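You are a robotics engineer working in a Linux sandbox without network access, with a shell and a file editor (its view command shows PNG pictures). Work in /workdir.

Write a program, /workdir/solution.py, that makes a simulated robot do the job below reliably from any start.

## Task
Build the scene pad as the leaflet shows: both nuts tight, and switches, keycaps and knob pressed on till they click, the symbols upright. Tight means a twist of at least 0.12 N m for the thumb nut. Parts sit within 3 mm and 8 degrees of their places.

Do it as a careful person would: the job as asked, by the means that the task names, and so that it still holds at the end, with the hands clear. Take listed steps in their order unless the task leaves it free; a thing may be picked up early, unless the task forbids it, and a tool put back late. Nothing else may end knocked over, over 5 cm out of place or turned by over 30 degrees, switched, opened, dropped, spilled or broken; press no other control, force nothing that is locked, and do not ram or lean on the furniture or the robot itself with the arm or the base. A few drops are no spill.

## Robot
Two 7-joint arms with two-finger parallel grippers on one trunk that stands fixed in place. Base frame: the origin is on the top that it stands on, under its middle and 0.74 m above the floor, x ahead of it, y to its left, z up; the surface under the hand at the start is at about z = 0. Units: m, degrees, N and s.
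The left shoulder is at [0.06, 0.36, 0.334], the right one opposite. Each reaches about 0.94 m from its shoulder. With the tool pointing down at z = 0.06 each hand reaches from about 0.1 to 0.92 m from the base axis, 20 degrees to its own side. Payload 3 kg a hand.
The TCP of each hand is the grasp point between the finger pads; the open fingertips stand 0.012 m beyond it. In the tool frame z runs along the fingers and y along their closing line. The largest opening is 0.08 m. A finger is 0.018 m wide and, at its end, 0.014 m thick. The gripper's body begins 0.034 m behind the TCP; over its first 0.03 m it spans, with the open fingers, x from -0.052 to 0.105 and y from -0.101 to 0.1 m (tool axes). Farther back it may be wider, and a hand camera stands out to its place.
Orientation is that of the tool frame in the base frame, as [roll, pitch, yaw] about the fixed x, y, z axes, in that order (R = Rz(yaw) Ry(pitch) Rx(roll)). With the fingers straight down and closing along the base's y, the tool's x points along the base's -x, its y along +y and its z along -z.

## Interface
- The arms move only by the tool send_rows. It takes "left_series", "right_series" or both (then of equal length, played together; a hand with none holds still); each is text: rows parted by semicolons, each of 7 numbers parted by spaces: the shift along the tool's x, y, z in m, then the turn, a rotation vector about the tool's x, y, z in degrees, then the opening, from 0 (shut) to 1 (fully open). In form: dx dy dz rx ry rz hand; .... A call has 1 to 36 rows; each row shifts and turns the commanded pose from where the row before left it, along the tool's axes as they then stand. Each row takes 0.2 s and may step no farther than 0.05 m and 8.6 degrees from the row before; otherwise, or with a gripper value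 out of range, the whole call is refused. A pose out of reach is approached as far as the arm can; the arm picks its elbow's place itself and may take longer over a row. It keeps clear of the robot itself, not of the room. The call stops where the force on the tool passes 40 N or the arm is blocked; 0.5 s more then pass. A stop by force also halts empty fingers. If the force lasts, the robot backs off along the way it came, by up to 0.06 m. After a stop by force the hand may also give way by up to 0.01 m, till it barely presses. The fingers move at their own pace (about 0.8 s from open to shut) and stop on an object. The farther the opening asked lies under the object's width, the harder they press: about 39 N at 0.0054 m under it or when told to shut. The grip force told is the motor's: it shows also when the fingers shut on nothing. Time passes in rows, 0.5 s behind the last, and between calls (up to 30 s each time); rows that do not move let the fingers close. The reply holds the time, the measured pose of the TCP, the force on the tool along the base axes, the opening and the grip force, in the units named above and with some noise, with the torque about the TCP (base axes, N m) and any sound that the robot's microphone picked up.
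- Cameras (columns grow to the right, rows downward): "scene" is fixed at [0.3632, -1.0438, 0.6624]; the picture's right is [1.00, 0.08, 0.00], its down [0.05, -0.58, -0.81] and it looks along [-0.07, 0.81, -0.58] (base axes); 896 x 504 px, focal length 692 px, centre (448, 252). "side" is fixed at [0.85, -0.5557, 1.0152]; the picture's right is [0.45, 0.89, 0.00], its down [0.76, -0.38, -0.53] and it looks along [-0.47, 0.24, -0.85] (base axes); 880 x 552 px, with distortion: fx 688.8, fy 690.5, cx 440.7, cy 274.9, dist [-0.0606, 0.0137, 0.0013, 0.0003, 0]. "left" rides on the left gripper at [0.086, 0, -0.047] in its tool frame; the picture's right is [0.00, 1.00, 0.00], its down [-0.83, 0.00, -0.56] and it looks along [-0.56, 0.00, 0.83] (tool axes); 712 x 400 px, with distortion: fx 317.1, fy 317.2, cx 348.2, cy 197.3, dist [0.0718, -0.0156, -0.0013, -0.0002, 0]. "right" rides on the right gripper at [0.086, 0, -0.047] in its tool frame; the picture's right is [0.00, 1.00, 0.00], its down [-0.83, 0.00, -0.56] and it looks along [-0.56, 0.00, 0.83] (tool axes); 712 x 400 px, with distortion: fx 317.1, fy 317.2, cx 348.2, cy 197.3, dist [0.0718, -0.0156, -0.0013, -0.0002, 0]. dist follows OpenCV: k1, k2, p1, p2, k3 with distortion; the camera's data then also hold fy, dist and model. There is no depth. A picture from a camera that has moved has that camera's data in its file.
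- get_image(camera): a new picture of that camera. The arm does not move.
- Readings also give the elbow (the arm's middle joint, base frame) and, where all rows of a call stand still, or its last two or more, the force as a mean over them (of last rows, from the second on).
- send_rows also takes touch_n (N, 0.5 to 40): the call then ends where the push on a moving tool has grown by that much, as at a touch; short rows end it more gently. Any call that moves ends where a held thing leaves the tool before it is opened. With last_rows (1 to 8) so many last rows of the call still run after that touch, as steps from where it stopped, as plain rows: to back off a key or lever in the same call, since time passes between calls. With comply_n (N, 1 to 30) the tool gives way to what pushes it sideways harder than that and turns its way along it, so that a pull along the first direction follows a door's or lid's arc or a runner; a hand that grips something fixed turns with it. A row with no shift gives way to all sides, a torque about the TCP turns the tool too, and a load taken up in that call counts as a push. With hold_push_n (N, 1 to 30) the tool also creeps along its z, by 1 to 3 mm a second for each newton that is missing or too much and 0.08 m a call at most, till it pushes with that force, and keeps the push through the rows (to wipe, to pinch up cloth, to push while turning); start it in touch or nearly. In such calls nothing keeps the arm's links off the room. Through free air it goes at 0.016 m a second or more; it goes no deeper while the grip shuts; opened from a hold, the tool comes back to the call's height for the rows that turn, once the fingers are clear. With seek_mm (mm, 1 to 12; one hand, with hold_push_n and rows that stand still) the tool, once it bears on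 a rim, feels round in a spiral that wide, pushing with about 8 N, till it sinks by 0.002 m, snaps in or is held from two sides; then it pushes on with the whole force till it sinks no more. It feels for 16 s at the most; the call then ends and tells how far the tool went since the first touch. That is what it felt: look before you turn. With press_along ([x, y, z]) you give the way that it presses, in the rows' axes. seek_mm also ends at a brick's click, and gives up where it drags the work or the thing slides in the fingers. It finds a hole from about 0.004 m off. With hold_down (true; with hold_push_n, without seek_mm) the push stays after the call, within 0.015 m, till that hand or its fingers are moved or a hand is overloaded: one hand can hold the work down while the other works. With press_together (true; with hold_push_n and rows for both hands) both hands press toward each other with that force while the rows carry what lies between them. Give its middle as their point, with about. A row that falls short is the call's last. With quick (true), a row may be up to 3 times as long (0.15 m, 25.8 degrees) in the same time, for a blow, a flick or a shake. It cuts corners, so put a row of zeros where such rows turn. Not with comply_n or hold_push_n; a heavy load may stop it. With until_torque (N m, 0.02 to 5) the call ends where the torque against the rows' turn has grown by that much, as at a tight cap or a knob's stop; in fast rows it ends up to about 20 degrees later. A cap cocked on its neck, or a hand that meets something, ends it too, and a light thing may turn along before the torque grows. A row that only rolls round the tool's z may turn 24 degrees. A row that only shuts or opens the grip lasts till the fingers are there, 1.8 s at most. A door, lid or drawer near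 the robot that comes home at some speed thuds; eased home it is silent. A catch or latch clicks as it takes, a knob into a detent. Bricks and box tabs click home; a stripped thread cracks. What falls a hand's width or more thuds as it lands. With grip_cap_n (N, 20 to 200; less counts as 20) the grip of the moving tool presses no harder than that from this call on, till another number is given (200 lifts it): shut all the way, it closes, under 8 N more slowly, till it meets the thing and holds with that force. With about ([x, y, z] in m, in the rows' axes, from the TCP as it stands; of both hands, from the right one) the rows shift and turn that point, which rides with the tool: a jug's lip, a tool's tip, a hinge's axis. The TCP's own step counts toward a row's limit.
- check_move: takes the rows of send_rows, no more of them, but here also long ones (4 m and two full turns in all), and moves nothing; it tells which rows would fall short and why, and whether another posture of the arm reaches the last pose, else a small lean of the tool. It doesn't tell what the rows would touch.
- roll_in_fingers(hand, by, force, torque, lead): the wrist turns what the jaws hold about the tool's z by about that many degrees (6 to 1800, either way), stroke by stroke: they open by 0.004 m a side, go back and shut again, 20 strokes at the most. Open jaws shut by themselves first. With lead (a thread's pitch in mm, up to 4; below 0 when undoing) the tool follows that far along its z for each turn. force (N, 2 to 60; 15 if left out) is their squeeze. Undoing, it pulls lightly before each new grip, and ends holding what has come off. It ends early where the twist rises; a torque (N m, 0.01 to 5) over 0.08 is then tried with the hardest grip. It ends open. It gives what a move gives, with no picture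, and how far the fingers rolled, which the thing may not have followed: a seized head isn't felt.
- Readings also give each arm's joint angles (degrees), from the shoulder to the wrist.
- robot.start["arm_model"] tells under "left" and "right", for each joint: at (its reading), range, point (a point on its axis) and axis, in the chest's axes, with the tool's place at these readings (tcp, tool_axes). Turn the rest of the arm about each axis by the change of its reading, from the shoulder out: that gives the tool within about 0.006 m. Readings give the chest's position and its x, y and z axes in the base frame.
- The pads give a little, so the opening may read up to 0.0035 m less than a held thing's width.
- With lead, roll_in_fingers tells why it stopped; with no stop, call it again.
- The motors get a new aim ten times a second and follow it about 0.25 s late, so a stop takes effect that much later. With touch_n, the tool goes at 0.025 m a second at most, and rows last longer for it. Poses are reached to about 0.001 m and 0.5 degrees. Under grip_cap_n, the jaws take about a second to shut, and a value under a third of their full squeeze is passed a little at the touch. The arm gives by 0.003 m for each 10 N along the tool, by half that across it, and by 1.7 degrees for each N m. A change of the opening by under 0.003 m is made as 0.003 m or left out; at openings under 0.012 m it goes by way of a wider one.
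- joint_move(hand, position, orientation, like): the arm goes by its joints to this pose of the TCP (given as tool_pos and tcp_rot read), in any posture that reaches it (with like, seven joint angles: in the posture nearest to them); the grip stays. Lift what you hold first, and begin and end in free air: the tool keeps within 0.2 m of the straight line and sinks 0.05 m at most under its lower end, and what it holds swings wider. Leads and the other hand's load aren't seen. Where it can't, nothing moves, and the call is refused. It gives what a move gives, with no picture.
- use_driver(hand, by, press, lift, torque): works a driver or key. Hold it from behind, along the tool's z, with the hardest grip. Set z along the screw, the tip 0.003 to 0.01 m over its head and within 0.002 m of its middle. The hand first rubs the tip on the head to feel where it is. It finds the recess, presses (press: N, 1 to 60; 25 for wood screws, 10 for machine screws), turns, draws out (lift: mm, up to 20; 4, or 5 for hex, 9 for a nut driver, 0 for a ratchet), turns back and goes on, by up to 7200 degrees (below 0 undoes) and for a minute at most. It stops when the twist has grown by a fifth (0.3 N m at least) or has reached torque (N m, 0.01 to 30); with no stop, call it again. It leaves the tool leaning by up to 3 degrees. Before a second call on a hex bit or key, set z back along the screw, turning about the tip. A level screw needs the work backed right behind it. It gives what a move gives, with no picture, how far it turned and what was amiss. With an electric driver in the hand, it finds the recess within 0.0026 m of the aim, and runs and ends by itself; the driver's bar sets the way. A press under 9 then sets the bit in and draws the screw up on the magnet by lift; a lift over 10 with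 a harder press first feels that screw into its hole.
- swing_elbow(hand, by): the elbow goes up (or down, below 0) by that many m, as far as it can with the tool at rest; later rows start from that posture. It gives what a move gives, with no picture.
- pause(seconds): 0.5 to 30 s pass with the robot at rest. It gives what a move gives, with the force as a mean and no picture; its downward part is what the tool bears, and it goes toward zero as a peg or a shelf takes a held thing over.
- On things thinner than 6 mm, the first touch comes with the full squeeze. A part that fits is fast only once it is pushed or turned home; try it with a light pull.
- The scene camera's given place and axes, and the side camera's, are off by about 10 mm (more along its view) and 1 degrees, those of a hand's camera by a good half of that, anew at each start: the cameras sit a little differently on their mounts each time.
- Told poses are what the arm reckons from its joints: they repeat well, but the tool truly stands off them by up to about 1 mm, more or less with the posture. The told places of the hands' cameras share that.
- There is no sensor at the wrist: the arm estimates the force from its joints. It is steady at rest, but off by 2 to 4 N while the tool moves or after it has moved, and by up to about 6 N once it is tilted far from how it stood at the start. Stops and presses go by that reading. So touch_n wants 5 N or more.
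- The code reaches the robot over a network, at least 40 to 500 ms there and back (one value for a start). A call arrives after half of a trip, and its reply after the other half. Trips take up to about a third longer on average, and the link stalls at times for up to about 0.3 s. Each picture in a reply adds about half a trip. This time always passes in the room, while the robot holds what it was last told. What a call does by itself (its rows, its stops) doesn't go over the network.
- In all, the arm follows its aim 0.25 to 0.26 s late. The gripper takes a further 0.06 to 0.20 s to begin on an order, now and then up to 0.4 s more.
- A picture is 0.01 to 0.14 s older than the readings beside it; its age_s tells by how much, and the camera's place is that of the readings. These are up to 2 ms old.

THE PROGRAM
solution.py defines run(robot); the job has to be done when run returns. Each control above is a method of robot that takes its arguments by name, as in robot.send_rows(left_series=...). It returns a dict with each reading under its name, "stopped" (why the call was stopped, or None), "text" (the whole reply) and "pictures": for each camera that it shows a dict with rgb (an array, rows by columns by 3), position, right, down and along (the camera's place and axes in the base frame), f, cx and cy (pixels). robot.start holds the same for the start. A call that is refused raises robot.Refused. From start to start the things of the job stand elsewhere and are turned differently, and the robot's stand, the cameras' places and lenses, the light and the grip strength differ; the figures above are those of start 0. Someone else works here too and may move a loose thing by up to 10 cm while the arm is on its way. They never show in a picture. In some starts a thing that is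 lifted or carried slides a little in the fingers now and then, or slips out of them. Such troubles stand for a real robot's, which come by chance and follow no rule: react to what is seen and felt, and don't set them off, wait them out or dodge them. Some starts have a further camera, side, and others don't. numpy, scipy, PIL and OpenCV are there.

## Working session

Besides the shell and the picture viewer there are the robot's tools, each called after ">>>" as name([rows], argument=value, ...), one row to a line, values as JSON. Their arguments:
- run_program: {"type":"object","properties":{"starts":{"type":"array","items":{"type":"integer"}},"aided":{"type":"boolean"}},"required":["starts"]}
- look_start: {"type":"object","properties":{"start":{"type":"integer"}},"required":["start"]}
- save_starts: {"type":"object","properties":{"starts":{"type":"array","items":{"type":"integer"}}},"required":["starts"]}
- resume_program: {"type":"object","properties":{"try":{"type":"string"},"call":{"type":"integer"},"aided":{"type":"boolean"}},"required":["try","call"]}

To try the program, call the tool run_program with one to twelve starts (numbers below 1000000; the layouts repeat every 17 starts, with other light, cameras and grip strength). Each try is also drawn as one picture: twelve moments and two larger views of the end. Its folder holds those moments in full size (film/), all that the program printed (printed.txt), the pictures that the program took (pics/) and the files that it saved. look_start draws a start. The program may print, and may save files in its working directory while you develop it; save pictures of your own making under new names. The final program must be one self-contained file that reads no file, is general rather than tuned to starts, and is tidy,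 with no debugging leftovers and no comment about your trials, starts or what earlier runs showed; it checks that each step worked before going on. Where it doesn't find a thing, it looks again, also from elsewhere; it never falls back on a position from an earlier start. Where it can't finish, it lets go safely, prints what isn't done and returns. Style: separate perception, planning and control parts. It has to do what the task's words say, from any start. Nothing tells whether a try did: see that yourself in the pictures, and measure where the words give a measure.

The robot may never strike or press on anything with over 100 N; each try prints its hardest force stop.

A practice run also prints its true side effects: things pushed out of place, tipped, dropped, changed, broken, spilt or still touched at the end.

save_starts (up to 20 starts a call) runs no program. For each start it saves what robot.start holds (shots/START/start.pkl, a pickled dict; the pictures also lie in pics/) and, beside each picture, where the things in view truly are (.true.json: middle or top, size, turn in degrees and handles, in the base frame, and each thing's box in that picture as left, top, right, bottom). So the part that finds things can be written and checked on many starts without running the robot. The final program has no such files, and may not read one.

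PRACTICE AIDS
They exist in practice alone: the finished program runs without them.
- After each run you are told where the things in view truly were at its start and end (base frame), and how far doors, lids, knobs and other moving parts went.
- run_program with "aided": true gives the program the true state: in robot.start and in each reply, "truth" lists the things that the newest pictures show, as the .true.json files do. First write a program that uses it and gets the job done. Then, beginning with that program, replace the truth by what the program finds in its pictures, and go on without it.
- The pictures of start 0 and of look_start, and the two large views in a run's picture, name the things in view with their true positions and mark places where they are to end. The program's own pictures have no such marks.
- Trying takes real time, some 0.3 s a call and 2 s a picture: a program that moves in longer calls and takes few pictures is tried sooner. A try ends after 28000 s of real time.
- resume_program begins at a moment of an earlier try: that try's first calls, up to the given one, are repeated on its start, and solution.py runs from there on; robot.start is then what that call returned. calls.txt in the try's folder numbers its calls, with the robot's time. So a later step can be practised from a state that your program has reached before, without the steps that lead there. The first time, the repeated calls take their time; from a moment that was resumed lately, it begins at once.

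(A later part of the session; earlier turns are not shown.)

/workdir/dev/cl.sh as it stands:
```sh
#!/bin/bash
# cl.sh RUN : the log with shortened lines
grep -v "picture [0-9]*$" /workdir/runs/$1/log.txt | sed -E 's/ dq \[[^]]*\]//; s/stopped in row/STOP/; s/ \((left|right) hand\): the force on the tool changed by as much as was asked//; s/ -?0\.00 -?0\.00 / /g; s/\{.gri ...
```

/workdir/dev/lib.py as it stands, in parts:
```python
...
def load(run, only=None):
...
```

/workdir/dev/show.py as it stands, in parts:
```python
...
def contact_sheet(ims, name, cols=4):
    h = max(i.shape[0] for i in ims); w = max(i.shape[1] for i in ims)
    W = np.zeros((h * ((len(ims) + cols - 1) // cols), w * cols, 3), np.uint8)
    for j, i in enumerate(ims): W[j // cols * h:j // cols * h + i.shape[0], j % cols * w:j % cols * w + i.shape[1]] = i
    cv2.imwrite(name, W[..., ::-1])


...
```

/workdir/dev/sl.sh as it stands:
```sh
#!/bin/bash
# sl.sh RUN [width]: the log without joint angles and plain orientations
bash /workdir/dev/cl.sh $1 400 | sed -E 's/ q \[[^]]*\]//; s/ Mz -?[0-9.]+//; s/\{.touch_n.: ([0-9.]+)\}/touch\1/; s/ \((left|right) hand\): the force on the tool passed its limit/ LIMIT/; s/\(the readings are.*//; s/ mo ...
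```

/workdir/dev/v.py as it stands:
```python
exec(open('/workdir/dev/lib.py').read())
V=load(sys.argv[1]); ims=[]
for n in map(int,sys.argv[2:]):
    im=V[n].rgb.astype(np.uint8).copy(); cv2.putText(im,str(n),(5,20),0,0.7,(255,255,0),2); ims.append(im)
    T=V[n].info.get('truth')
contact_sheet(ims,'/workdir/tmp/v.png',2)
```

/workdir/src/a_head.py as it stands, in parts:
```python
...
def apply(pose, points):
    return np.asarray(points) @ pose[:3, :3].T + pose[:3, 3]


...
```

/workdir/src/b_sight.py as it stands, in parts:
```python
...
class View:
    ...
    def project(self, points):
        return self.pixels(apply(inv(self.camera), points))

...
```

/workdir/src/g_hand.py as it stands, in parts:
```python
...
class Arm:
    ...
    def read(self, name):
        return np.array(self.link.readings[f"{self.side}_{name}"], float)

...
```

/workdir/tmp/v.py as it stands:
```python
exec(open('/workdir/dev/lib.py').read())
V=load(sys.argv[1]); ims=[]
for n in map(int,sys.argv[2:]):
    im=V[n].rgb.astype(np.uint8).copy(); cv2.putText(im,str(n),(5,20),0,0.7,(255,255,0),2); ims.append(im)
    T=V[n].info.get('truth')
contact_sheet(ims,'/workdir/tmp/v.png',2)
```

```bash
cd /workdir; bash dev/sl.sh 044_start32 220 | grep -v "genexpr" | awk '/> mount \(minus cap/{f=1} f' | head -48 | cut -c1-180
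```

```text
> mount (minus cap) 
> find (minus) 
> examine (minus [94.39 8.41 0.00 | 0.00]) 
< outlook (right [ 80.047 6.06 0.673 156.688 35.789 23.608 -133.) 0.2s
 #950 1745.8 r 4 rows [300.2 218.9 85.3] [-179.8 -0.2 -135.5] F [-1.4 -3.0 -1.6] gap 0.0 
 #951 1750.5 r joint [118.4 8.5 82.2] [-179.8 13.8 -0.2] F [-0.5 -2.7 -0.6] gap 0.0 
 discover minus 183 [96.73 6.83 -0.41 | 0.01 -0.00 28.73] 0.97/72 from [103.83 5.95 0.00 | 0.00]
< examine [96.73 6.83 -0.41 | 0.01 -0.00 28.73] 0.4s
< find [96.73 6.83 -0.41 | 0.01 -0.00 28.73] 0.4s
< to_seat () 0.0s
< aside (Plan(86 r [-1.56 0.00 16.00 | 180.00 33.00 -0.00])) 0.2s
< out_of_corner (Plan(86 r [-1.56 0.00 16.00 | 180.00 33.00 -0.00])) 0.5s
> take (minus [96.73 6.83 -0.41 | 0.01 -0.00 28.73] Plan(86 r [-1.56 0.00 16.00 | 180.00 33.00 -0.00])) 
 #953 1752.4 r 3 rows [124.0 7.8 103.7] [-179.8 13.8 -0.2] F [-0.4 -3.7 -0.8] gap 0.0 
 #954 1754.0 r joint [159.5 41.6 129.0] [180.0 32.9 28.8] F [-1.9 -3.4 -1.3] gap 0.0 
 #955 1755.0 r 1 rows grip [159.6 41.6 128.9] [180.0 32.9 28.8] F [-1.8 -3.5 -1.4] gap 29.9 
 fit locate symbol_edges minus [184] [98.06 6.83 0.23 | 28.92] 1.00/16 moved [0.08 -0.03 0.08 | 0.57]
 #957 check every row is in reach
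 #958 1756.8 r 5 rows [124.9 21.9 67.1] [179.9 33.0 28.3] F [-0.5 -4.4 -0.4] gap 29.9 
 fit locate symbol_edges minus [185] [98.99 7.39 0.71 | 0.00 -0.01 29.23] 1.00/16 moved [0.96 -0.10 0.16 | -0.11]
 #960 1758.4 r 4 rows [104.1 11.3 34.9] [179.9 33.1 28.9] F [-0.6 -3.3 0.6] gap 29.9 
 #961 1760.0 r 5 rows [103.4 10.0 32.0] [179.9 33.0 29.3] F [-1.1 -2.3 0.5] gap 29.9 
 #962 1763.4 r 14 rows touch5 [96.9 6.3 20.0] [179.9 33.1 29.4] F [-1.5 -2.2 0.2] gap 29.9 
< touch False 0.0s
 #963 1765.4 r 8 rows touch5 [96.9 6.7 15.1] [179.9 33.1 29.4] F [-2.0 -2.3 0.4] gap 29.9 STOP 7
 #964 1766.8 r 4 rows touch5 [96.9 6.7 15.1] [179.9 33.1 29.4] F [-2.0 -2.5 0.2] gap 29.9 STOP 4
< touch True 0.0s
 #965 1767.8 r 2 rows [97.0 6.8 15.9] [179.9 33.0 29.4] F [-1.8 -2.3 -0.4] gap 29.9 
 #966 1768.8 r 1 rows grip [97.0 6.8 15.8] [179.9 33.0 29.4] F [-1.9 -2.4 -0.3] gap 16.7 
 #967 1770.3 r 5 rows [101.1 9.2 27.9] [179.9 33.0 29.4] F [-1.1 -2.8 -2.4] gap 16.7 
 #968 1772.7 r 9 rows [157.6 41.3 128.9] [179.9 33.0 29.4] F [-0.4 -3.1 0.3] gap 16.7 
 fit recognise symbol_edges minus [186] [158.77 41.78 112.65 | -0.03 0.05 29.27] 0.00/16 moved [0.00 | 0.00]
 fit recognise symbol_edges minus [186] [158.77 41.78 116.65 | -0.03 0.05 29.27] 0.00/16 moved [-0.00 | 0.00]
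 fit recognise symbol_edges minus [186] [158.77 41.78 115.65 | -0.03 0.05 29.27] 0.00/16 moved [0.00 | 0.00]
 fit recognise symbol_edges minus [186] [158.86 41.60 113.84 | 0.89 -0.25 29.61] 0.12/16 moved [-0.01 -0.21 -0.81 | 0.93 -0.30 0.33]
 fit recognise symbol_edges minus [186] [158.80 41.72 113.08 | 0.38 2.25 28.45] 0.44/16 moved [-0.00 -0.07 -0.57 | 0.41 2.19 -0.83]
 fit recognise symbol_edges minus [186] [158.88 41.61 113.73 | 0.90 0.60 29.66] 0.25/16 moved [0.01 -0.21 1.08 | 0.94 0.54 0.39]
 fit recognise symbol_edges minus [186] [158.77 41.78 111.65 | -0.03 0.05 29.27] 0.00/16 moved [0.00 | 0.00]
 fit recognise symbol_edges minus [186] [158.77 41.78 110.65 | -0.03 0.05 29.27] 0.00/16 moved [0.00 | 0.00]
 fit recognise symbol_edges minus [186] [158.77 41.78 109.65 | -0.03 0.05 29.27] 0.00/16 moved [0.00 | 0.00]
 fit recognise symbol_edges minus [186] [158.77 41.78 108.65 | -0.03 0.05 29.27] 0.00/16 moved [0.00 | 0.00]
 fit recognise symbol_edges minus [186] [158.77 41.78 107.65 | -0.03 0.05 29.27] 0.00/16 moved [0.00 | 0.00]
 fit recognise symbol_edges minus [186] [158.77 41.78 106.65 | -0.03 0.05 29.27] 0.00/16 moved [0.00 | 0.00]
 fit recognise symbol_edges minus [186] [158.77 41.78 105.65 | -0.03 0.05 29.27] 0.00/16 moved [0.00 | 0.00]
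 fit recognise symbol_edges minus [186] [158.77 41.78 104.65 | -0.03 0.05 29.27] 0.00/16 moved [0.00 | 0.00]
 fit recognise symbol_edges minus [186] [158.78 41.79 102.59 | -0.03 0.46 29.27] 0.06/16 moved [0.01 0.00 -1.06 | -0.00 0.40 0.00]
 fit recognise symbol_edges minus [186] [158.77 41.78 102.54 | -0.03 0.10 29.27] 0.06/16 moved [0.00 0.00 -0.11 | -0.00 0.04 0.00]
 fit recognise symbol_edges minus [186] [158.76 41.78 102.49 | -0.03 -0.25 29.27] 0.06/16 moved [-0.01 -0.00 0.84 | 0.00 -0.31 -0.00]
```

```bash
cd /workdir; python - <<'EOF'
exec(open('/workdir/dev/lib.py').read())
ims=[]
for run,ns in (('044_start36',(117,118,119)),('044_start32',(185,186,187))):
    V=load(run,ns)
    for n in ns:
        v=V[n]; c=v.project(apply(v.tool,(0,0,0.008))).astype(int) if n!=ns[0] else v.project(np.array([.154,-.2636,.005] if '36' in run else [.099,.0074,.005])).astype(int)
        im=v.rgb[max(0,c[1]-70):c[1]+70,c[0]-90:c[0]+90].astype(np.uint8)
        ims.append(cv2.resize(im,None,fx=2.5,fy=2.5,interpolation=cv2.INTER_CUBIC))
contact_sheet(ims,'/workdir/tmp/v.png',3)
EOF
cat dev/show.py
```

```text
def overlay(v, pose, shape, scale=4, pad=15, box=None):
    T = inv(v.camera) @ pose
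    e = moved(T, shape(place_of(inv(T))))
    shown, uv, n = in_picture(v, e)
    h, w = v.rgb.shape[:2]
    if not len(uv): return v.rgb.astype(np.uint8)
    a = np.clip(uv.min(0) - pad, 0, [w - 2, h - 2]).astype(int); b = np.clip(uv.max(0) + pad, 2, [w, h]).astype(int)
    if box: a, b = np.array(box[:2]), np.array(box[2:])
    im = cv2.resize(v.rgb[a[1]:b[1], a[0]:b[0]], None, fx=scale, fy=scale, interpolation=cv2.INTER_CUBIC).clip(0, 255).astype(np.uint8)
    off, g = trace(v, uv, n, e.hue[shown], 1.5)
    for p, o, s in zip((uv - a + 0.5) * scale - 0.5, off, g):
        cv2.circle(im, tuple(np.round(p).astype(int)), 1, (0, 255, 255) if s > FAINT and abs(o) < 0.6 else (255, 0, 255), -1)
    return im


def contact_sheet(ims, name, cols=4):
    h = max(i.shape[0] for i in ims); w = max(i.shape[1] for i in ims)
    W = np.zeros((h * ((len(ims) + cols - 1) // cols), w * cols, 3), np.uint8)
    for j, i in enumerate(ims): W[j // cols * h:j // cols * h + i.shape[0], j % cols * w:j % cols * w + i.shape[1]] = i
    cv2.imwrite(name, W[..., ::-1])


def rectified(v, T, x0, x1, y0, y1, res, step):
    X, Y = np.meshgrid(np.arange(x0, x1, res), np.arange(y1, y0, -res))
    im = v.sample(v.project(apply(T, np.stack([X, Y, 0 * X], -1)))).astype(np.uint8)
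    if step:
        o = im.copy()
        for x in np.arange(np.ceil(x0 / step) * step, x1, step):
            u = int(round((x - x0) / res)); cv2.line(o, (u, 0), (u, im.shape[0]), (0, 255, 255), 1); cv2.putText(im, '%d' % round(x * 1e3), (u + 1, 10), 0, 0.33, (255, 255, 0))
        for y in np.arange(np.ceil(y0 / step) * step, y1, step):
            u = int(round((y1 - y) / res)); cv2.line(o, (0, u), (im.shape[1], u), (0, 255, 255), 1); cv2.putText(im, '%d' % round(y * 1e3), (1, u - 1), 0, 0.33, (255, 255, 0))
        im = cv2.addWeighted(im, 0.75, o, 0.25, 0)
    return im


def fmt(T):
    r = Rotation.from_matrix(T[:3, :3]).as_euler('xyz', degrees=True)
    return '[%.2f %.2f %.2f | %.2f %.2f %.2f]' % (*T[:3, 3] * 1e3, *r)
```

View /workdir/tmp/v.png

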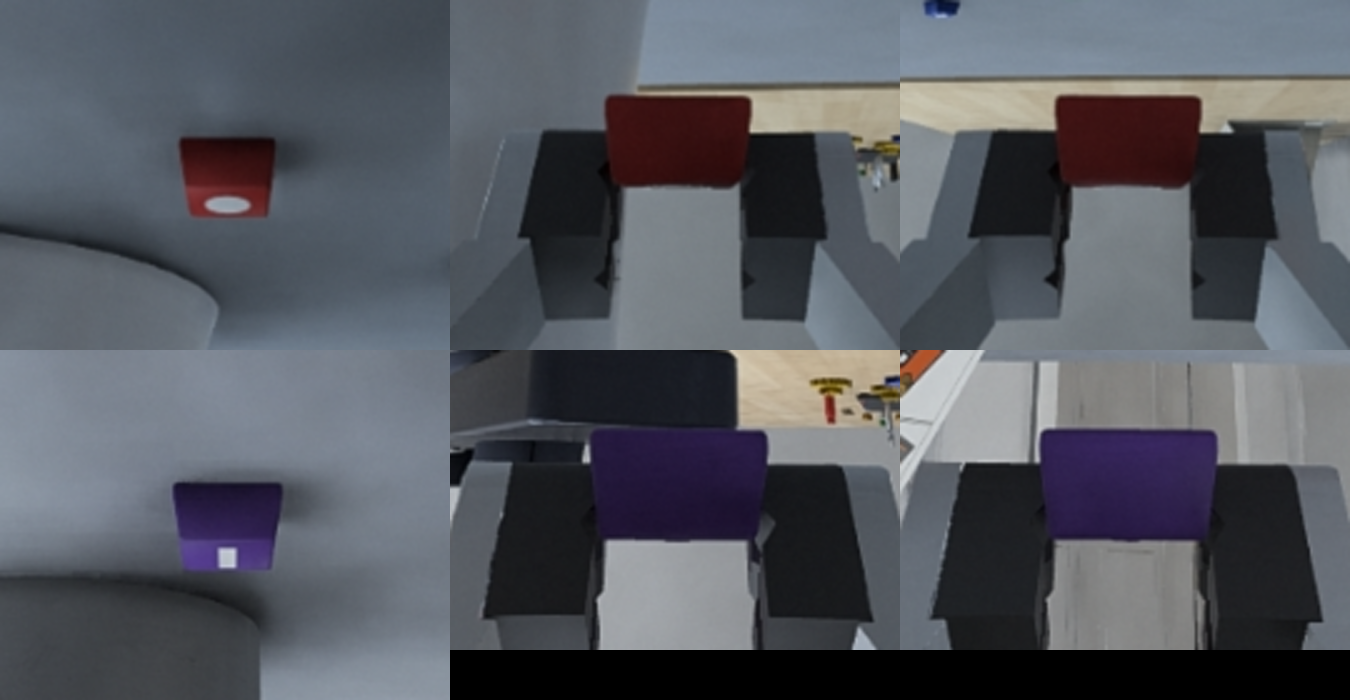

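```bash
cd /workdir; bash dev/sl.sh 044_start31 220 | grep -v "genexpr" | awk '/> mount \(pause switch/{f=1} f' | grep -v "^ fit recognise.* moved" | head -120 | cut -c1-175 | grep -v "outlook\|check every\|> find\|< find\|< examine"
```

```text
> mount (pause switch) 
> examine (switch [363.11 -133.82 0.00 | 0.00]) 
 #346 891.7 l 4 rows [291.4 -129.2 84.9] [-179.8 -0.1 89.0] F [2.1 1.3 0.8] gap 0.0 
 #347 892.8 l joint [363.6 -129.6 84.9] [-179.7 -0.1 89.7] F [-0.6 0.3 0.5] gap 0.0 
 discover switch 66 [358.00 -132.29 0.11 | 9.79] 0.34/70 from [363.11 -133.82 0.00 | 0.00]
> examine (switch [176.09 -71.91 0.00 | 0.00]) 
 #349 895.3 l joint [178.2 -69.1 85.7] [180.0 0.0 44.9] F [2.9 0.5 -0.7] gap 0.0 
 discover switch 67 [176.78 -76.64 0.43 | 0.00 -0.01 61.03] 0.89/70 from [180.04 -73.40 0.00 | 0.00]
< to_seat (Plan(9 l [0.00 -0.00 15.40 | 180.00 0.00 -0.00]) Plan(11 l [-0.00 -0.00 15.40 | -180.00 0.00 -90.00]) Plan(13 l [0.00 0.00 15.40 | 180.00 0.00 90.00]) ..16) 0.1s
> take (switch [176.78 -76.64 0.43 | 0.00 -0.01 61.03] Plan(9 l [0.00 -0.00 15.40 | 180.00 0.00 -0.00])) 
 #351 897.2 l joint [176.9 -76.3 85.4] [-179.9 0.0 61.2] F [2.0 2.2 1.7] gap 0.0 
 #352 898.5 l 1 rows grip [176.8 -76.3 85.4] [-179.9 0.0 61.1] F [2.0 2.1 1.7] gap 28.1 
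 fit locate switch_marks [68] [176.70 -77.20 0.04 | 0.00 -0.01 61.26] 1.00/26 moved [-0.02 -0.02 0.01 | 0.90]
 #355 900.6 l 4 rows [176.6 -77.5 32.9] [-179.9 0.1 60.6] F [1.5 2.4 0.9] gap 28.1 
 fit locate switch_marks [69] [176.96 -76.77 0.56 | 0.01 -0.00 60.23] 1.00/26 moved [0.62 -0.04 0.38 | 1.60]
 #357 902.1 l 2 rows [176.4 -77.4 34.0] [-179.9 0.1 58.4] F [1.5 2.5 1.7] gap 28.1 
 #358 903.8 l 5 rows [177.2 -78.2 31.7] [179.6 0.1 58.9] F [0.9 1.2 1.6] gap 28.1 
 #359 908.0 l 21 rows touch5 [176.7 -77.9 12.4] [179.6 0.1 58.9] F [1.5 2.0 2.0] gap 28.1 STOP 18
 #360 909.4 l 5 rows touch5 [176.7 -77.8 12.4] [179.6 0.1 58.9] F [1.7 2.2 2.1] gap 28.1 STOP 3
< touch True 0.0s
 #361 910.6 l 2 rows [176.9 -77.5 15.2] [179.6 0.1 58.9] F [1.8 2.3 0.1] gap 28.1 
 #362 912.6 l 1 rows grip [176.9 -77.6 15.2] [179.6 0.1 58.9] F [1.8 2.4 0.2] gap 14.5 
 #363 914.3 l 5 rows [177.0 -77.9 28.0] [179.6 0.1 58.9] F [1.3 0.5 -1.1] gap 14.5 
 #364 916.0 l 5 rows [176.6 -78.3 85.3] [179.6 0.1 58.9] F [0.6 -0.4 0.8] gap 14.5 
> insert (pause switch [6.00 17.50 15.60 | 180.00]) 
 #366 918.5 l 7 rows [290.5 -153.3 84.5] [179.7 -0.2 89.3] F [0.3 2.0 1.9] gap 14.5 
! SETBACK in insert the switch doesn't sit well in the fingers
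> recover () 
> put_aside () 
< aside (Plan(6 l [-0.05 0.17 15.22 | 179.60 0.08 0.36]) Plan(10 l [-0.05 0.17 15.22 | 179.60 0.08 0.36]) Plan(13 l [-0.05 0.17 15.22 | 179.60 0.08 0.36]) ..4) 0.1s
> set_down ([372.70 -68.01 0.00 | 179.33]) 
 #368 919.7 l 13 rows [291.7 -151.5 84.3] [179.7 -0.2 91.4] F [1.4 2.8 0.4] gap 0.0 STOP 1 (left hand): the held thing left the tool; the commanded pose is now the measured on
 #369 921.0 r pause {'seconds': 0.6} [206.6 -203.0 743.9] [-180.0 -21.8 -133.1] F [0.1 0.5 0.1] gap 39.9 
! SETBACK in set_down the switch slipped out of the fingers
> recover () 
> mount (pause switch) 
> left_in_seat (pause switch) 
 #370 922.4 l joint [291.4 -155.1 93.3] [-180.0 -0.1 90.0] F [1.2 2.6 1.2] gap 0.0 
 fit track_pad built_edges [72] [273.90 -146.99 0.75 | 0.21 0.19 -90.64] 0.86/172 moved [0.12 0.12 0.34 | 0.21 0.19 0.03]
> examine (switch [404.61 -243.08 0.00 | 0.00]) 
 #372 924.8 l joint [401.7 -240.3 85.4] [179.9 -0.1 135.1] F [-0.8 0.3 0.1] gap 0.0 
 discover switch 73 [411.23 -254.40 0.01 | 41.13] 0.94/55 from [410.68 -251.95 0.00 | 0.00]
< to_seat () 0.1s
< aside (Plan(33 l [-0.55 2.85 15.01 | 180.00 -15.00 -79.00]) Plan(34 l [-2.34 0.45 14.70 | 180.00 12.00 169.00]) Plan(34 l [-1.55 0.00 15.94 | 180.00 -30.00 -0.00]) ..13) 0.2
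< out_of_corner (Plan(33 l [-0.55 2.85 15.01 | 180.00 -15.00 -79.00]) Plan(34 l [-2.34 0.45 14.70 | 180.00 12.00 169.00]) Plan(34 l [-1.55 0.00 15.94 | 180.00 -30.00 -0.00]) .
> take (switch [411.23 -254.40 0.01 | 41.13] Plan(33 l [-0.55 2.85 15.01 | 180.00 -15.00 -79.00])) 
 #374 931.6 l joint [393.9 -241.1 85.0] [179.8 -14.9 -37.9] F [0.1 1.9 0.7] gap 0.0 
 #375 932.8 l 1 rows grip [393.8 -241.1 85.0] [179.8 -14.9 -37.8] F [0.2 1.9 0.7] gap 28.1 
 fit locate switch_marks [74] [410.40 -253.89 0.05 | 42.94] 0.82/40 moved [0.07 0.01 -0.03 | -0.29]
 #378 934.9 l 4 rows [403.5 -250.2 32.9] [180.0 -15.1 -35.9] F [0.4 1.8 1.1] gap 28.1 
 fit locate switch_marks [75] [410.07 -253.87 -0.34 | 0.01 0.00 43.26] 0.70/40 moved [0.00 0.11 -0.19 | 0.53]
 #380 936.4 l 2 rows [404.1 -250.7 33.1] [-180.0 -15.1 -36.4] F [1.2 1.2 1.1] gap 28.1 
 #381 938.1 l 5 rows [406.0 -250.6 30.3] [-180.0 -15.1 -36.4] F [2.1 3.6 0.2] gap 28.1 
 #382 941.2 l 12 rows touch5 [408.2 -252.5 17.5] [-180.0 -15.1 -36.4] F [1.5 3.2 0.9] gap 28.1 
< touch False 0.0s
 #383 943.1 l 8 rows touch5 [408.3 -252.6 14.1] [-180.0 -15.1 -36.4] F [0.2 3.5 2.7] gap 28.1 STOP 6
 #384 944.5 l 5 rows touch5 [408.2 -252.6 14.1] [-180.0 -15.1 -36.4] F [0.1 3.5 2.7] gap 28.1 STOP 3
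< touch True 0.0s
 #385 945.6 l 2 rows [408.1 -252.6 15.2] [-180.0 -15.1 -36.4] F [-0.1 3.1 1.1] gap 28.1 
 #386 947.1 l 1 rows grip [408.1 -252.6 15.1] [-180.0 -15.1 -36.4] F [-0.1 3.2 1.2] gap 14.5 
 #387 948.8 l 5 rows [406.6 -251.0 26.9] [-180.0 -15.1 -36.4] F [1.1 1.8 -0.8] gap 14.5 
 #388 950.5 l 5 rows [394.4 -242.1 84.4] [-180.0 -15.1 -36.4] F [1.3 1.0 -0.6] gap 14.5 
> set_down ([371.44 -188.09 0.00 | -90.64]) 
 #390 957.8 l 30 rows [388.9 -187.7 86.3] [179.4 -13.0 -172.9] F [1.6 -0.4 -0.4] gap 14.5 
 #391 959.7 l joint [389.6 -186.6 85.1] [179.3 -12.9 -172.5] F [2.8 3.7 0.9] gap 14.5 
 #393 961.7 l 4 rows [374.3 -188.3 41.0] [178.0 -12.2 -176.7] F [2.8 0.9 1.7] gap 14.5 
 #394 967.6 l 27 rows touch5 [373.3 -187.6 15.9] [178.0 -12.2 -176.7] F [2.8 1.4 1.2] gap 14.5 STOP 26
 #395 969.0 l 6 rows touch5 [373.3 -187.6 15.9] [178.0 -12.2 -176.7] F [2.6 1.4 1.1] gap 14.5 STOP 3
< touch True 0.0s
 #396 970.1 l 1 rows grip [373.3 -187.6 15.8] [178.0 -12.2 -176.7] F [2.7 1.2 0.7] gap 27.4 
 #397 972.0 l 6 rows [388.6 -189.0 84.6] [178.0 -12.2 -176.7] F [0.0 0.3 -0.2] gap 27.4 
> examine (switch [370.98 -186.67 -0.00 | 0.00]) 
 #398 973.4 l joint [367.2 -186.6 86.1] [179.9 0.1 179.8] F [1.1 0.5 0.7] gap 27.4 
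 discover switch 78 [370.45 -186.26 0.16 | 2.83] 0.81/55 from [372.31 -185.53 0.00 | 0.00]
< to_seat (Plan(11 l [-0.00 0.00 15.40 | 180.00 0.00 180.00]) Plan(23 l [0.00 -0.00 15.40 | 180.00 0.00 -0.00]) Plan(26 l [0.00 0.00 15.40 | 180.00 0.00 90.00]) ..16) 0.1s
> take (switch [370.45 -186.26 0.16 | 2.83] Plan(26 l [0.00 0.00 15.40 | 180.00 0.00 90.00])) 
 #400 976.9 l joint [370.7 -186.2 85.4] [180.0 -0.1 92.9] F [1.4 2.2 -1.0] gap 27.4 
 #401 977.8 l 1 rows grip [370.7 -186.1 85.3] [180.0 -0.1 92.9] F [1.4 2.2 -1.0] gap 27.4 
 fit locate switch_marks [79] [370.19 -187.08 -0.13 | 2.17] 0.85/26 moved [0.07 -0.16 -0.01 | 0.29]
 #404 979.9 l 4 rows [370.1 -187.8 33.7] [-179.9 -0.2 91.9] F [1.6 2.2 0.8] gap 27.4 
 fit locate switch_marks [80] [370.03 -187.50 -0.24 | -0.01 -0.00 0.85] 0.73/26 moved [0.41 -0.13 -0.12 | -1.41]
 #406 981.4 l 2 rows [370.1 -187.7 33.8] [-179.9 -0.2 91.9] F [1.6 2.2 0.8] gap 27.4 
 #407 983.1 l 5 rows [369.5 -188.6 31.2] [179.6 0.1 92.4] F [1.7 1.2 2.0] gap 27.4 
 #408 987.8 l 21 rows touch5 [369.5 -188.9 12.5] [179.7 0.1 92.4] F [1.5 1.9 3.0] gap 27.4 STOP 19
 #409 989.2 l 5 rows touch5 [369.5 -189.0 12.5] [179.7 0.1 92.4] F [1.4 1.7 3.1] gap 27.4 STOP 4
< touch True 0.0s
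 #410 990.3 l 2 rows [369.9 -188.9 15.5] [179.6 0.1 92.4] F [1.1 3.3 0.8] gap 27.4 
 #411 991.8 l 1 rows grip [369.9 -188.9 15.4] [179.6 0.1 92.4] F [1.1 3.3 0.7] gap 14.5 
 #412 993.5 l 5 rows [369.4 -188.3 28.0] [179.6 0.1 92.4] F [1.3 2.6 -1.0] gap 14.5 
 #413 995.2 l 5 rows [369.3 -188.5 85.6] [179.7 0.1 92.4] F [2.4 1.1 -1.0] gap 14.5 
> insert (pause switch [6.00 17.50 15.60 | 90.00]) 
 #415 997.3 l 5 rows [290.8 -153.9 84.4] [179.8 0.2 89.5] F [3.5 -0.1 0.6] gap 14.5 
 fit track_pad built_edges [82] [273.90 -146.96 0.89 | 0.10 0.21 -90.65] 0.82/164 moved [-0.03 0.00 0.14 | 0.10 0.21 -0.00]
 #417 998.8 l 2 rows [291.5 -155.3 84.7] [179.5 0.1 89.2] F [1.5 0.9 0.8] gap 14.5 
 #418 1000.1 l 3 rows [291.4 -155.3 52.3] [179.4 0.1 89.2] F [0.3 2.0 0.3] gap 14.5 
 #419 1001.6 l 4 rows [291.2 -156.3 49.3] [179.4 0.2 89.2] F [-3.8 8.1 20.7] gap 14.5 
 fit track_pad built_edges [83] [273.93 -146.97 0.51 | 0.13 0.07 -90.64] 0.75/143 moved [0.01 0.03 -0.38 | 0.13 0.07 0.00]
 #421 1003.7 l 5 rows [292.1 -156.8 46.7] [179.3 0.4 88.6] F [-4.1 5.7 33.7] gap 14.3 
 #422 1005.4 l 5 rows [293.2 -154.1 42.4] [179.2 -0.1 89.2] F [-2.4 12.1 35.8] gap 13.9 heard: snap
 #423 1007.1 l 5 rows [293.4 -154.4 42.4] [179.3 -0.1 88.9] F [0.7 2.6 1.8] gap 13.9 STOP 5 LIMIT at 41 N 
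! SETBACK in insert the left hand was stopped while lining up
> recover () 
> put_aside () 
```

```bash
cd /workdir; python dev/v.py 044_start31 70 71 72 82; bash dev/sl.sh 044_start31 220 | awk '/#364 /{f=1} f' | head -8 | cut -c1-170;  bash dev/sl.sh 044_start31 220 | awk '/#366 /{f=1} f' | head -21 | cut -c1-100 | awk '{print $(NF-3), $(NF-2), $(NF-1), $NF}' | tr '\n' ';'
```

```text
 #364 916.0 l 5 rows [176.6 -78.3 85.3] [179.6 0.1 58.9] F [0.6 -0.4 0.8] gap 14.5 
 fit recognise switch_marks [70] [176.81 -77.80 70.06 | -0.01 0.04 58.59] 0.81/26 moved [0.31 -0.06 -0.02 | -0.00 0.02 -0.06]
> insert (pause switch [6.00 17.50 15.60 | 180.00]) 
 #366 918.5 l 7 rows [290.5 -153.3 84.5] [179.7 -0.2 89.3] F [0.3 2.0 1.9] gap 14.5 
 fit recognise switch_marks [71] [289.84 -151.35 69.30 | 0.10 -0.21 88.86] 0.15/26 moved [1.18 0.55 -0.06 | -0.01 0.01 -0.09]
 fit recognise switch_marks [71] [290.38 -152.59 73.75 | 0.18 -0.58 88.97] 0.16/25 moved [-0.04 -0.00 0.39 | 0.07 -0.36 0.02]
 fit recognise switch_marks [71] [290.38 -152.67 73.53 | 0.14 -1.25 88.94] 0.16/25 moved [-0.12 -0.00 1.17 | 0.03 -1.02 -0.01]
 fit recognise switch_marks [71] [290.38 -152.57 71.38 | 0.00 -0.05 88.89] 0.16/25 moved [-0.02 0.00 0.02 | -0.11 0.18 -0.06]
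2.0 1.9] gap 14.5;0.15/26 moved [1.18 0.55;0.16/25 moved [-0.04 -0.0;0.16/25 moved [-0.12 -0.0;0.16/25 moved [-0.02 0.00;0.16/25 moved [-0.10 0.00;0.08/25 moved [0.08 0.24;0.12/25 moved [-0.01 0.2;0.16/25 moved [-0.09 0.2;0.15/26 moved [0.01 -0.08;0.15/26 moved [-0.07 -0.1;0.12/26 moved [-0.04 -0.2;0.24/25 moved [0.09 0.34;0.24/25 moved [0.00 0.33;0.32/25 moved [0.15 0.24;0.28/25 moved [0.18 0.36;0.28/25 moved [0.07 0.32;0.24/25 moved [-0.03 0.3;0.28/25 moved [-0.12 0.3;0.24/25 moved [-0.16 0.4;well in the fingers;
```

View /workdir/tmp/v.png

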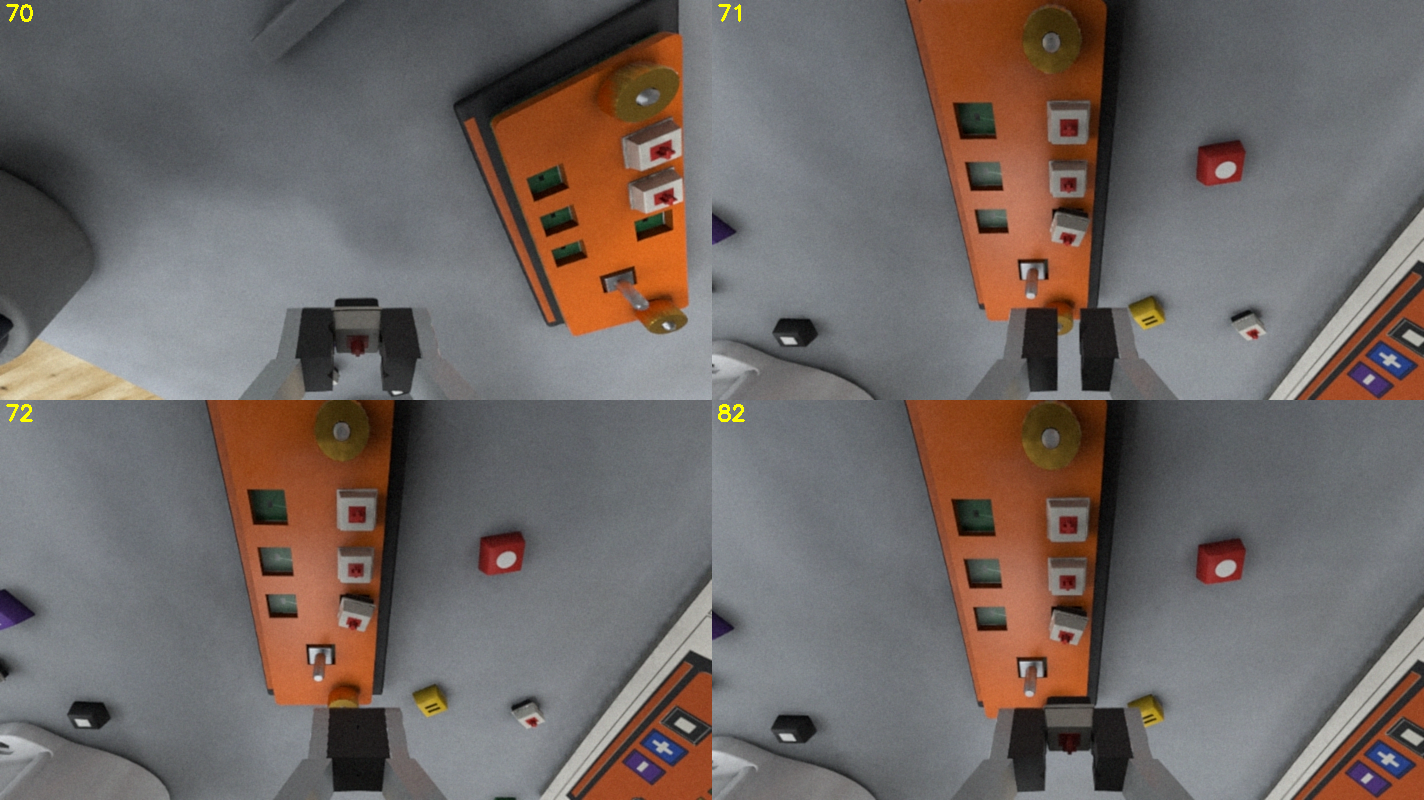

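```bash
cd /workdir; bash dev/sl.sh 044_start35 220 | grep -v "genexpr\|fit recognise" | grep -n "SETBACK\|> mount" | cut -c1-120; bash dev/sl.sh 044_start35 260 | grep -v "genexpr\|fit recognise" | grep -B14 -A50 "the switch slipped" | cut -c1-215 | grep -v "outlook\|check every\|> find\|< find\|< examine"
```

```text
54:> mount (board) 
84:! SETBACK in set_down the free spot is taken
96:> mount (board) 
598:! SETBACK in take the fingers met something at the board
640:! SETBACK in mount the board couldn't be taken
642:> mount (board) 
726:> mount (plate) 
776:> mount (left nut) 
837:> mount (right nut) 
912:> mount (record switch) 
973:> mount (play switch) 
1001:! SETBACK in take the switch slipped out of the fingers
1003:> mount (play switch) 
1064:> mount (pause switch) 
1129:> mount (stop switch) 
1202:> mount (plus switch) 
1374:> mount (minus switch) 
1400:! SETBACK in examine the left arm was stopped on its way
1402:> mount (minus switch) 
1421:! SETBACK in retake the fingers missed the switch
1424:> mount (minus switch) 
1651:! SETBACK in take the switch isn't where it was
1654:> mount (minus switch) 
1878:! SETBACK in find no switch was found
1881:> mount (minus switch) 
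2214:! SETBACK in find no switch was found
2217:> mount (minus switch) 
2582:! SETBACK in find no switch was found
2585:> mount (minus switch) 
2952:! SETBACK in find no switch was found
 fit locate switch_marks [144] [375.15 82.66 -0.28 | -0.01 -0.00 2.10] 0.96/26 moved [-0.02 -0.07 -0.05 | 0.10]
 #686 1403.5 r 4 rows [376.3 84.0 33.6] [180.0 0.0 92.0] F [-0.2 -1.3 -0.9] gap 28.1 
 fit locate switch_marks [145] [375.30 83.10 0.09 | 1.31] 0.77/26 moved [0.01 0.06 0.04 | -0.20]
 #688 1404.8 r 2 rows [376.4 83.9 33.5] [180.0 0.0 91.5] F [-0.4 -0.9 -0.8] gap 28.1 
 #689 1406.4 r 5 rows [375.4 84.7 32.2] [180.0 0.0 91.5] F [0.3 -0.9 0.2] gap 28.1 
 #690 1411.0 r 21 rows touch5 [375.3 84.1 12.4] [180.0 0.0 91.5] F [-0.3 -1.5 0.3] gap 27.9 STOP 19
 #691 1412.2 r 4 rows touch5 [375.6 84.0 12.4] [180.0 0.0 91.5] F [0.0 -1.5 -0.2] gap 28.1 STOP 3
< touch True 0.0s
 #692 1413.2 r 2 rows [375.7 84.2 15.9] [180.0 0.0 91.5] F [-0.3 -1.0 -1.6] gap 28.1 
 #693 1414.3 r 1 rows grip [375.7 84.2 15.8] [180.0 0.0 91.5] F [-0.3 -1.1 -1.6] gap 14.3 
 #694 1415.7 r 4 rows [375.5 84.0 27.5] [180.0 0.0 91.5] F [0.5 -0.9 -1.8] gap 14.3 
 #695 1417.1 r 5 rows [374.7 83.6 83.2] [180.0 -0.1 91.4] F [-0.1 -1.2 -2.1] gap 0.0 STOP 4 (right hand): the held thing left the tool; the commanded pose is now the measured one
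 #696 1418.4 r pause {'seconds': 0.6} [374.9 83.8 83.1] [180.0 -0.1 91.4] F [-0.1 -1.2 -2.1] gap 0.0 
! SETBACK in take the switch slipped out of the fingers
> recover () 
> mount (play switch) 
> left_in_seat (play switch) 
 #697 1420.3 r joint [322.9 189.4 93.7] [-179.9 0.0 90.1] F [1.0 -2.4 -1.6] gap 0.0 
 fit track_pad built_edges [146] [297.71 190.73 0.60 | 0.13 0.24 -136.39] 0.98/157 moved [0.54 0.38 -0.03 | 0.13 0.24 -0.08]
> examine (switch [268.65 -2.20 0.00 | 0.00]) 
 #699 1423.5 r joint [271.9 -2.0 85.6] [-179.8 -0.2 -0.2] F [0.0 -1.2 -1.0] gap 0.0 
 discover switch 147 [268.25 -14.36 -0.08 | -0.01 0.00 81.52] 0.90/70 from [272.20 -15.16 0.00 | 0.00]
< to_seat (Plan(28 r [0.00 0.00 15.40 | 180.00 0.00 90.00]) Plan(37 r [0.00 0.00 15.40 | 180.00 0.00 90.00]) Plan(123 l [0.00 0.00 15.40 | 180.00 0.00 90.00]) ..4) 0.1s
> take (switch [268.25 -14.36 -0.08 | -0.01 0.00 81.52] Plan(37 r [0.00 0.00 15.40 | 180.00 0.00 90.00])) 
 #701 1427.6 r joint [220.1 53.0 121.1] [175.8 1.8 -112.2] F [1.3 -1.7 -1.0] gap 0.0 
 #702 1430.2 r joint [268.1 -14.5 84.9] [-180.0 0.1 171.6] F [0.4 -0.3 -0.9] gap 0.0 
 #703 1431.5 r 1 rows grip [268.2 -14.5 84.9] [-180.0 0.1 171.5] F [0.5 -0.3 -1.1] gap 28.1 
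 fit locate switch_marks [148] [269.02 -14.05 0.35 | 81.91] 0.77/26 moved [-0.11 -0.02 -0.03 | 0.25]
 #706 1433.3 r 4 rows [269.2 -13.1 33.9] [-180.0 0.1 171.5] F [0.3 -1.0 -0.6] gap 28.1 
 fit locate switch_marks [149] [269.65 -14.29 -0.04 | -0.01 -0.00 81.77] 1.00/26 moved [-0.06 -0.06 -0.07 | -0.40]
 #708 1434.6 r 2 rows [269.2 -13.2 34.0] [-180.0 0.1 172.0] F [0.4 -1.0 -0.6] gap 28.1 
 #709 1436.3 r 5 rows [270.6 -13.2 31.4] [-180.0 0.1 172.0] F [1.2 -1.8 -1.4] gap 28.1 
 #710 1440.5 r 20 rows touch5 [270.7 -13.2 12.3] [-180.0 0.1 172.0] F [0.3 -0.1 -0.1] gap 28.1 STOP 18
 #711 1441.8 r 5 rows touch5 [270.7 -13.3 12.3] [-180.0 0.1 172.0] F [0.5 0.1 -0.1] gap 28.1 STOP 3
< touch True 0.0s
 #712 1442.9 r 2 rows [270.6 -13.2 15.3] [-180.0 0.1 172.0] F [0.3 -1.0 -1.2] gap 28.1 
 #713 1443.9 r 1 rows grip [270.6 -13.2 15.2] [-180.0 0.1 172.0] F [0.4 -0.9 -1.1] gap 14.3 
 #714 1445.6 r 5 rows [270.6 -13.5 27.4] [-180.0 0.1 172.0] F [1.9 -0.5 -1.3] gap 14.3 
 #715 1447.2 r 5 rows [270.6 -13.7 85.7] [-180.0 0.1 172.0] F [0.5 -1.9 -1.1] gap 14.3 
> insert (play switch [-18.00 17.50 15.60 | -90.00]) 
 #717 1450.1 r 10 rows [322.8 191.1 85.3] [179.9 0.5 -136.4] F [0.4 -1.0 -1.5] gap 14.3 
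 fit track_pad built_edges [151] [297.38 190.64 1.01 | 0.10 -0.06 -136.46] 0.96/120 moved [0.30 -0.17 0.41 | 0.10 -0.06 -0.07]
 #719 1451.4 r 2 rows [323.4 191.5 85.1] [179.9 0.5 -136.5] F [0.6 -1.0 -1.1] gap 14.3 
 #720 1452.7 r 3 rows [323.4 191.7 53.7] [179.9 0.5 -136.4] F [1.1 -1.1 -0.3] gap 14.3 
 #721 1454.1 r 4 rows [323.7 191.9 41.7] [179.9 0.5 -136.5] F [-0.6 -0.8 -0.6] gap 14.3 
 fit track_pad built_edges [152] [297.59 190.78 0.88 | -0.04 -0.06 -136.48] 1.00/56 moved [-0.25 0.05 -0.12 | -0.04 -0.06 -0.02]
 #723 1457.1 r 12 rows touch5 [323.9 192.5 33.0] [179.9 0.5 -136.5] F [1.2 -0.9 0.7] gap 14.3 STOP 11
 #724 1458.5 r 4 rows touch5 [323.9 192.5 33.0] [179.9 0.5 -136.5] F [1.2 -0.7 0.6] gap 14.3 STOP 4
< touch True 0.0s
 fit track_pad built_edges [153] [297.67 191.28 0.80 | 0.07 0.13 -136.45] 0.89/65 moved [-0.40 -0.31 -0.08 | 0.07 0.13 0.03]
 ENTERED play switch right 153 over 2.62 table -0.30 seat-held in tool [0.71 0.12 1.45] pad z 0.80
> fasten (play switch 1) 
 #726 1459.9 r 1 rows grip [323.8 192.5 32.9] [179.9 0.5 -136.5] F [0.8 -1.2 0.3] gap 21.3 
> press_top (play switch 0.0026) 
 #727 1461.7 r 6 rows [323.5 191.8 55.5] [179.9 0.5 -136.5] F [0.3 -1.1 -2.0] gap 21.3 
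 #728 1462.9 r 1 rows grip [323.4 191.8 55.4] [179.9 0.5 -136.5] F [0.3 -1.0 -1.9] gap 0.0 
 #729 1464.6 r 5 rows [323.2 191.7 52.2] [180.0 0.0 -136.5] F [-0.6 -0.8 -0.1] gap 0.0 
 #730 1467.0 r 11 rows touch5 [323.4 192.3 44.5] [180.0 0.0 -136.5] F [0.4 -0.8 0.9] gap 0.0 STOP 9
```

```bash
cd /workdir; bash dev/sl.sh 044_start35 260 | grep -v "genexpr\|fit recognise" > tmp/l.txt; sed -n '54,640p' tmp/l.txt | grep "> take\|> set_down\|SETBACK\|discover\|to_seat" | cut -c1-170 | head -32; echo ....; sed -n '1202,1424p' tmp/l.txt | grep -v "^ #\|outlook\|> find\|< find\|< examine\|< touch\|> examine\|fit locate" | cut -c1-170 | head -60
```

```text
 discover board 16 [280.34 378.12 2.13 | 1.92 0.39 52.49] 0.90/130 from [281.92 374.26 8.00 | 54.00]
< to_seat (Plan(254 l [38.00 -0.00 15.20 | -180.00 0.00 -90.00]) Plan(255 l [38.00 0.00 15.20 | 180.00 0.00 90.00])) 0.1s
> take (board [280.34 378.12 2.13 | 1.92 0.39 52.49] Plan(22 r [38.00 -2.58 16.80 | -180.00 12.00 -90.00])) 
> set_down ([209.50 -55.31 0.00 | 134.95]) 
! SETBACK in set_down the free spot is taken
> set_down ([122.03 173.87 0.00 | 74.95]) 
 discover board 22 [120.68 174.59 1.84 | 2.22 0.20 75.07] 0.88/130 from [127.86 175.32 8.00 | 78.00]
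< to_seat () 0.0s
> take (board [120.68 174.59 1.84 | 2.22 0.20 75.07] Plan(19 r [38.00 -4.65 17.67 | -180.00 22.00 -90.00])) 
> set_down ([122.03 173.87 0.00 | 74.95]) 
 discover board 27 [121.69 173.68 1.69 | 2.18 0.04 74.32] 0.88/130 from [128.46 171.77 8.00 | 72.00]
< to_seat () 0.0s
> take (board [121.69 173.68 1.69 | 2.18 0.04 74.32] Plan(19 r [38.00 -4.65 17.67 | -180.00 22.00 -90.00])) 
> set_down ([122.03 173.87 0.00 | 74.95]) 
 discover board 32 [120.88 174.31 1.31 | 2.30 0.28 74.80] 0.89/130 from [124.97 172.32 8.00 | 72.00]
< to_seat () 0.0s
> take (board [120.88 174.31 1.31 | 2.30 0.28 74.80] Plan(20 r [38.00 -4.65 17.67 | -180.00 22.00 -90.00])) 
> set_down ([122.03 173.87 0.00 | 74.95]) 
 discover board 37 [121.53 173.88 1.54 | 2.28 0.33 75.09] 0.89/130 from [124.13 171.37 8.00 | 72.00]
< to_seat () 0.0s
> take (board [121.53 173.88 1.54 | 2.28 0.33 75.09] Plan(20 r [38.00 -4.65 17.67 | -180.00 22.00 -90.00])) 
> set_down ([122.03 173.87 0.00 | 74.95]) 
 discover board 42 [120.43 173.80 1.12 | 2.39 0.41 74.59] 0.92/130 from [125.01 173.42 8.00 | 72.00]
< to_seat () 0.0s
> take (board [120.43 173.80 1.12 | 2.39 0.41 74.59] Plan(21 r [38.00 -4.65 17.67 | -180.00 22.00 -90.00])) 
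> set_down ([122.03 173.87 0.00 | 74.95]) 
 discover board 47 [121.63 174.05 1.44 | 2.25 0.02 74.89] 0.89/130 from [128.04 176.84 8.00 | 78.00]
< to_seat () 0.0s
> take (board [121.63 174.05 1.44 | 2.25 0.02 74.89] Plan(20 r [38.00 -4.65 17.67 | -180.00 22.00 -90.00])) 
> set_down ([122.03 173.87 0.00 | 74.95]) 
 discover board 52 [120.84 174.39 1.53 | 2.32 0.39 74.94] 0.92/130 from [123.44 175.87 8.00 | 72.00]
< to_seat () 0.0s
....
> mount (plus switch) 
 discover switch 169 [382.58 283.61 -0.07 | 0.01 0.01 81.84] 0.31/70 from [385.75 284.24 0.00 | 0.00]
< next_to_search [0.272 0.277 0. ] 0.0s
< next_to_search [0.385 0.274 0. ] 0.0s
< next_to_search [0.153 0.053 0. ] 0.0s
< next_to_search [0.131 0.308 0. ] 0.0s
< next_to_search [0.416 0.415 0. ] 0.0s
< next_to_search [0.552 0.157 0. ] 0.0s
< next_to_search [0.045 0.282 0. ] 0.0s
< next_to_search [0.104 0.394 0. ] 0.0s
< next_to_search [0.068 0.027 0. ] 0.0s
< next_to_search [ 0.348 -0.093 0. ] 0.0s
< next_to_search [0.019 0.368 0. ] 0.0s
< next_to_search [-0.016 0.057 0. ] 0.0s
< next_to_search [0.362 0.529 0. ] 0.0s
< next_to_search [-0.039 0.312 0. ] 0.0s
< next_to_search [ 0.038 -0.057 0. ] 0.0s
< next_to_search [-0.07 0.172 0. ] 0.0s
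< next_to_search [-0.097 0.257 0. ] 0.0s
< next_to_search [-0.047 -0.027 0. ] 0.0s
< next_to_search [-0.101 0.087 0. ] 0.0s
< next_to_search [0.279 0.616 0. ] 0.0s
< next_to_search [0.392 0.614 0. ] 0.0s
< next_to_search [-0.155 0.202 0. ] 0.0s
< next_to_search [0.752 0.238 0. ] 0.0s
< next_to_search [-0.131 0.003 0. ] 0.0s
< next_to_search [ 0.259 -0.289 0. ] 0.0s
< next_to_search [-0.185 0.118 0. ] 0.0s
< next_to_search [ 0.145 -0.286 0. ] 0.0s
< next_to_search [ 0.061 -0.256 0. ] 0.0s
< next_to_search [-0.215 0.033 0. ] 0.0s
< next_to_search [0.508 0.724 0. ] 0.0s
< next_to_search [-0.27 0.091 0. ] 0.0s
< next_to_search [ 0.867 0.348 -0. ] 0.0s
 discover switch 188 [375.38 349.66 0.00 | 48.22] 0.22/55 from [378.29 342.12 0.00 | 0.00]
 discover switch 189 [438.24 307.96 0.02 | 44.69] 0.21/55 from [442.29 298.12 0.00 | 0.00]
 discover switch 190 [468.27 263.30 -0.01 | 47.68] 0.05/62 from [483.13 256.16 0.00 | 0.00]
 discover switch 191 [112.29 57.92 0.43 | -0.00 -0.01 70.33] 0.86/55 from [113.91 56.53 0.00 | 0.00]
< to_seat (Plan(65 r [0.00 -0.00 15.40 | 180.00 0.00 -0.00]) Plan(75 r [0.00 -0.00 15.40 | 180.00 0.00 -0.00]) Plan(169 l [0.00 -0.00 15.40 | 180.00 0.00 -0.00]) ..4) 0.1
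> take (switch [112.29 57.92 0.43 | -0.00 -0.01 70.33] Plan(65 r [0.00 -0.00 15.40 | 180.00 0.00 -0.00])) 
> insert (plus switch [-18.00 -17.50 15.60 | 0.00]) 
 fit track_pad built_edges [195] [297.39 191.05 0.92 | 0.14 -0.02 -136.45] 0.94/246 moved [0.18 0.15 -0.03 | 0.14 -0.02 0.05]
 fit track_pad built_edges [196] [297.45 191.21 0.87 | 0.15 -0.07 -136.57] 0.92/149 moved [-0.15 -0.08 -0.05 | 0.15 -0.07 -0.12]
 fit track_pad built_edges [197] [297.55 191.23 0.99 | 0.14 0.12 -136.49] 0.78/143 moved [-0.08 0.05 0.12 | 0.14 0.12 0.08]
 ENTERED plus switch right 197 over 1.56 table 0.37 seat-held in tool [ 0.78 -0.13 0.95] pad z 0.99
> fasten (plus switch 4) 
> press_top (plus switch 0.0016) 
< press None 0.1s
> mount (minus switch) 
 discover switch 198 [382.62 283.82 -0.13 | 0.01 0.01 81.60] 0.33/70 from [383.03 283.58 0.00 | 0.00]
 discover switch 199 [60.62 53.99 0.06 | 4.86] 0.26/55 from [63.64 48.73 0.00 | 0.00]
 discover switch 200 [626.76 178.34 -0.06 | 38.18] 0.29/38 from [613.29 192.68 0.00 | 0.00]
 discover switch 201 [665.89 208.55 -0.07 | 38.25] 0.23/61 from [655.37 219.94 0.00 | 0.00]
! SETBACK in examine the left arm was stopped on its way
> recover () 
> mount (minus switch) 
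> left_in_seat (minus switch) 
 fit track_pad built_edges [202] [298.22 190.98 0.54 | 0.14 0.07 -136.37] 0.96/289 moved [-0.40 0.69 -0.33 | 0.14 0.07 0.20]
< left_in_seat [281.15 199.50 14.65 | 0.33 0.62 -136.40] 0.5s
> retake (minus switch [281.15 199.50 14.65 | 0.33 0.62 -136.40]) 
```

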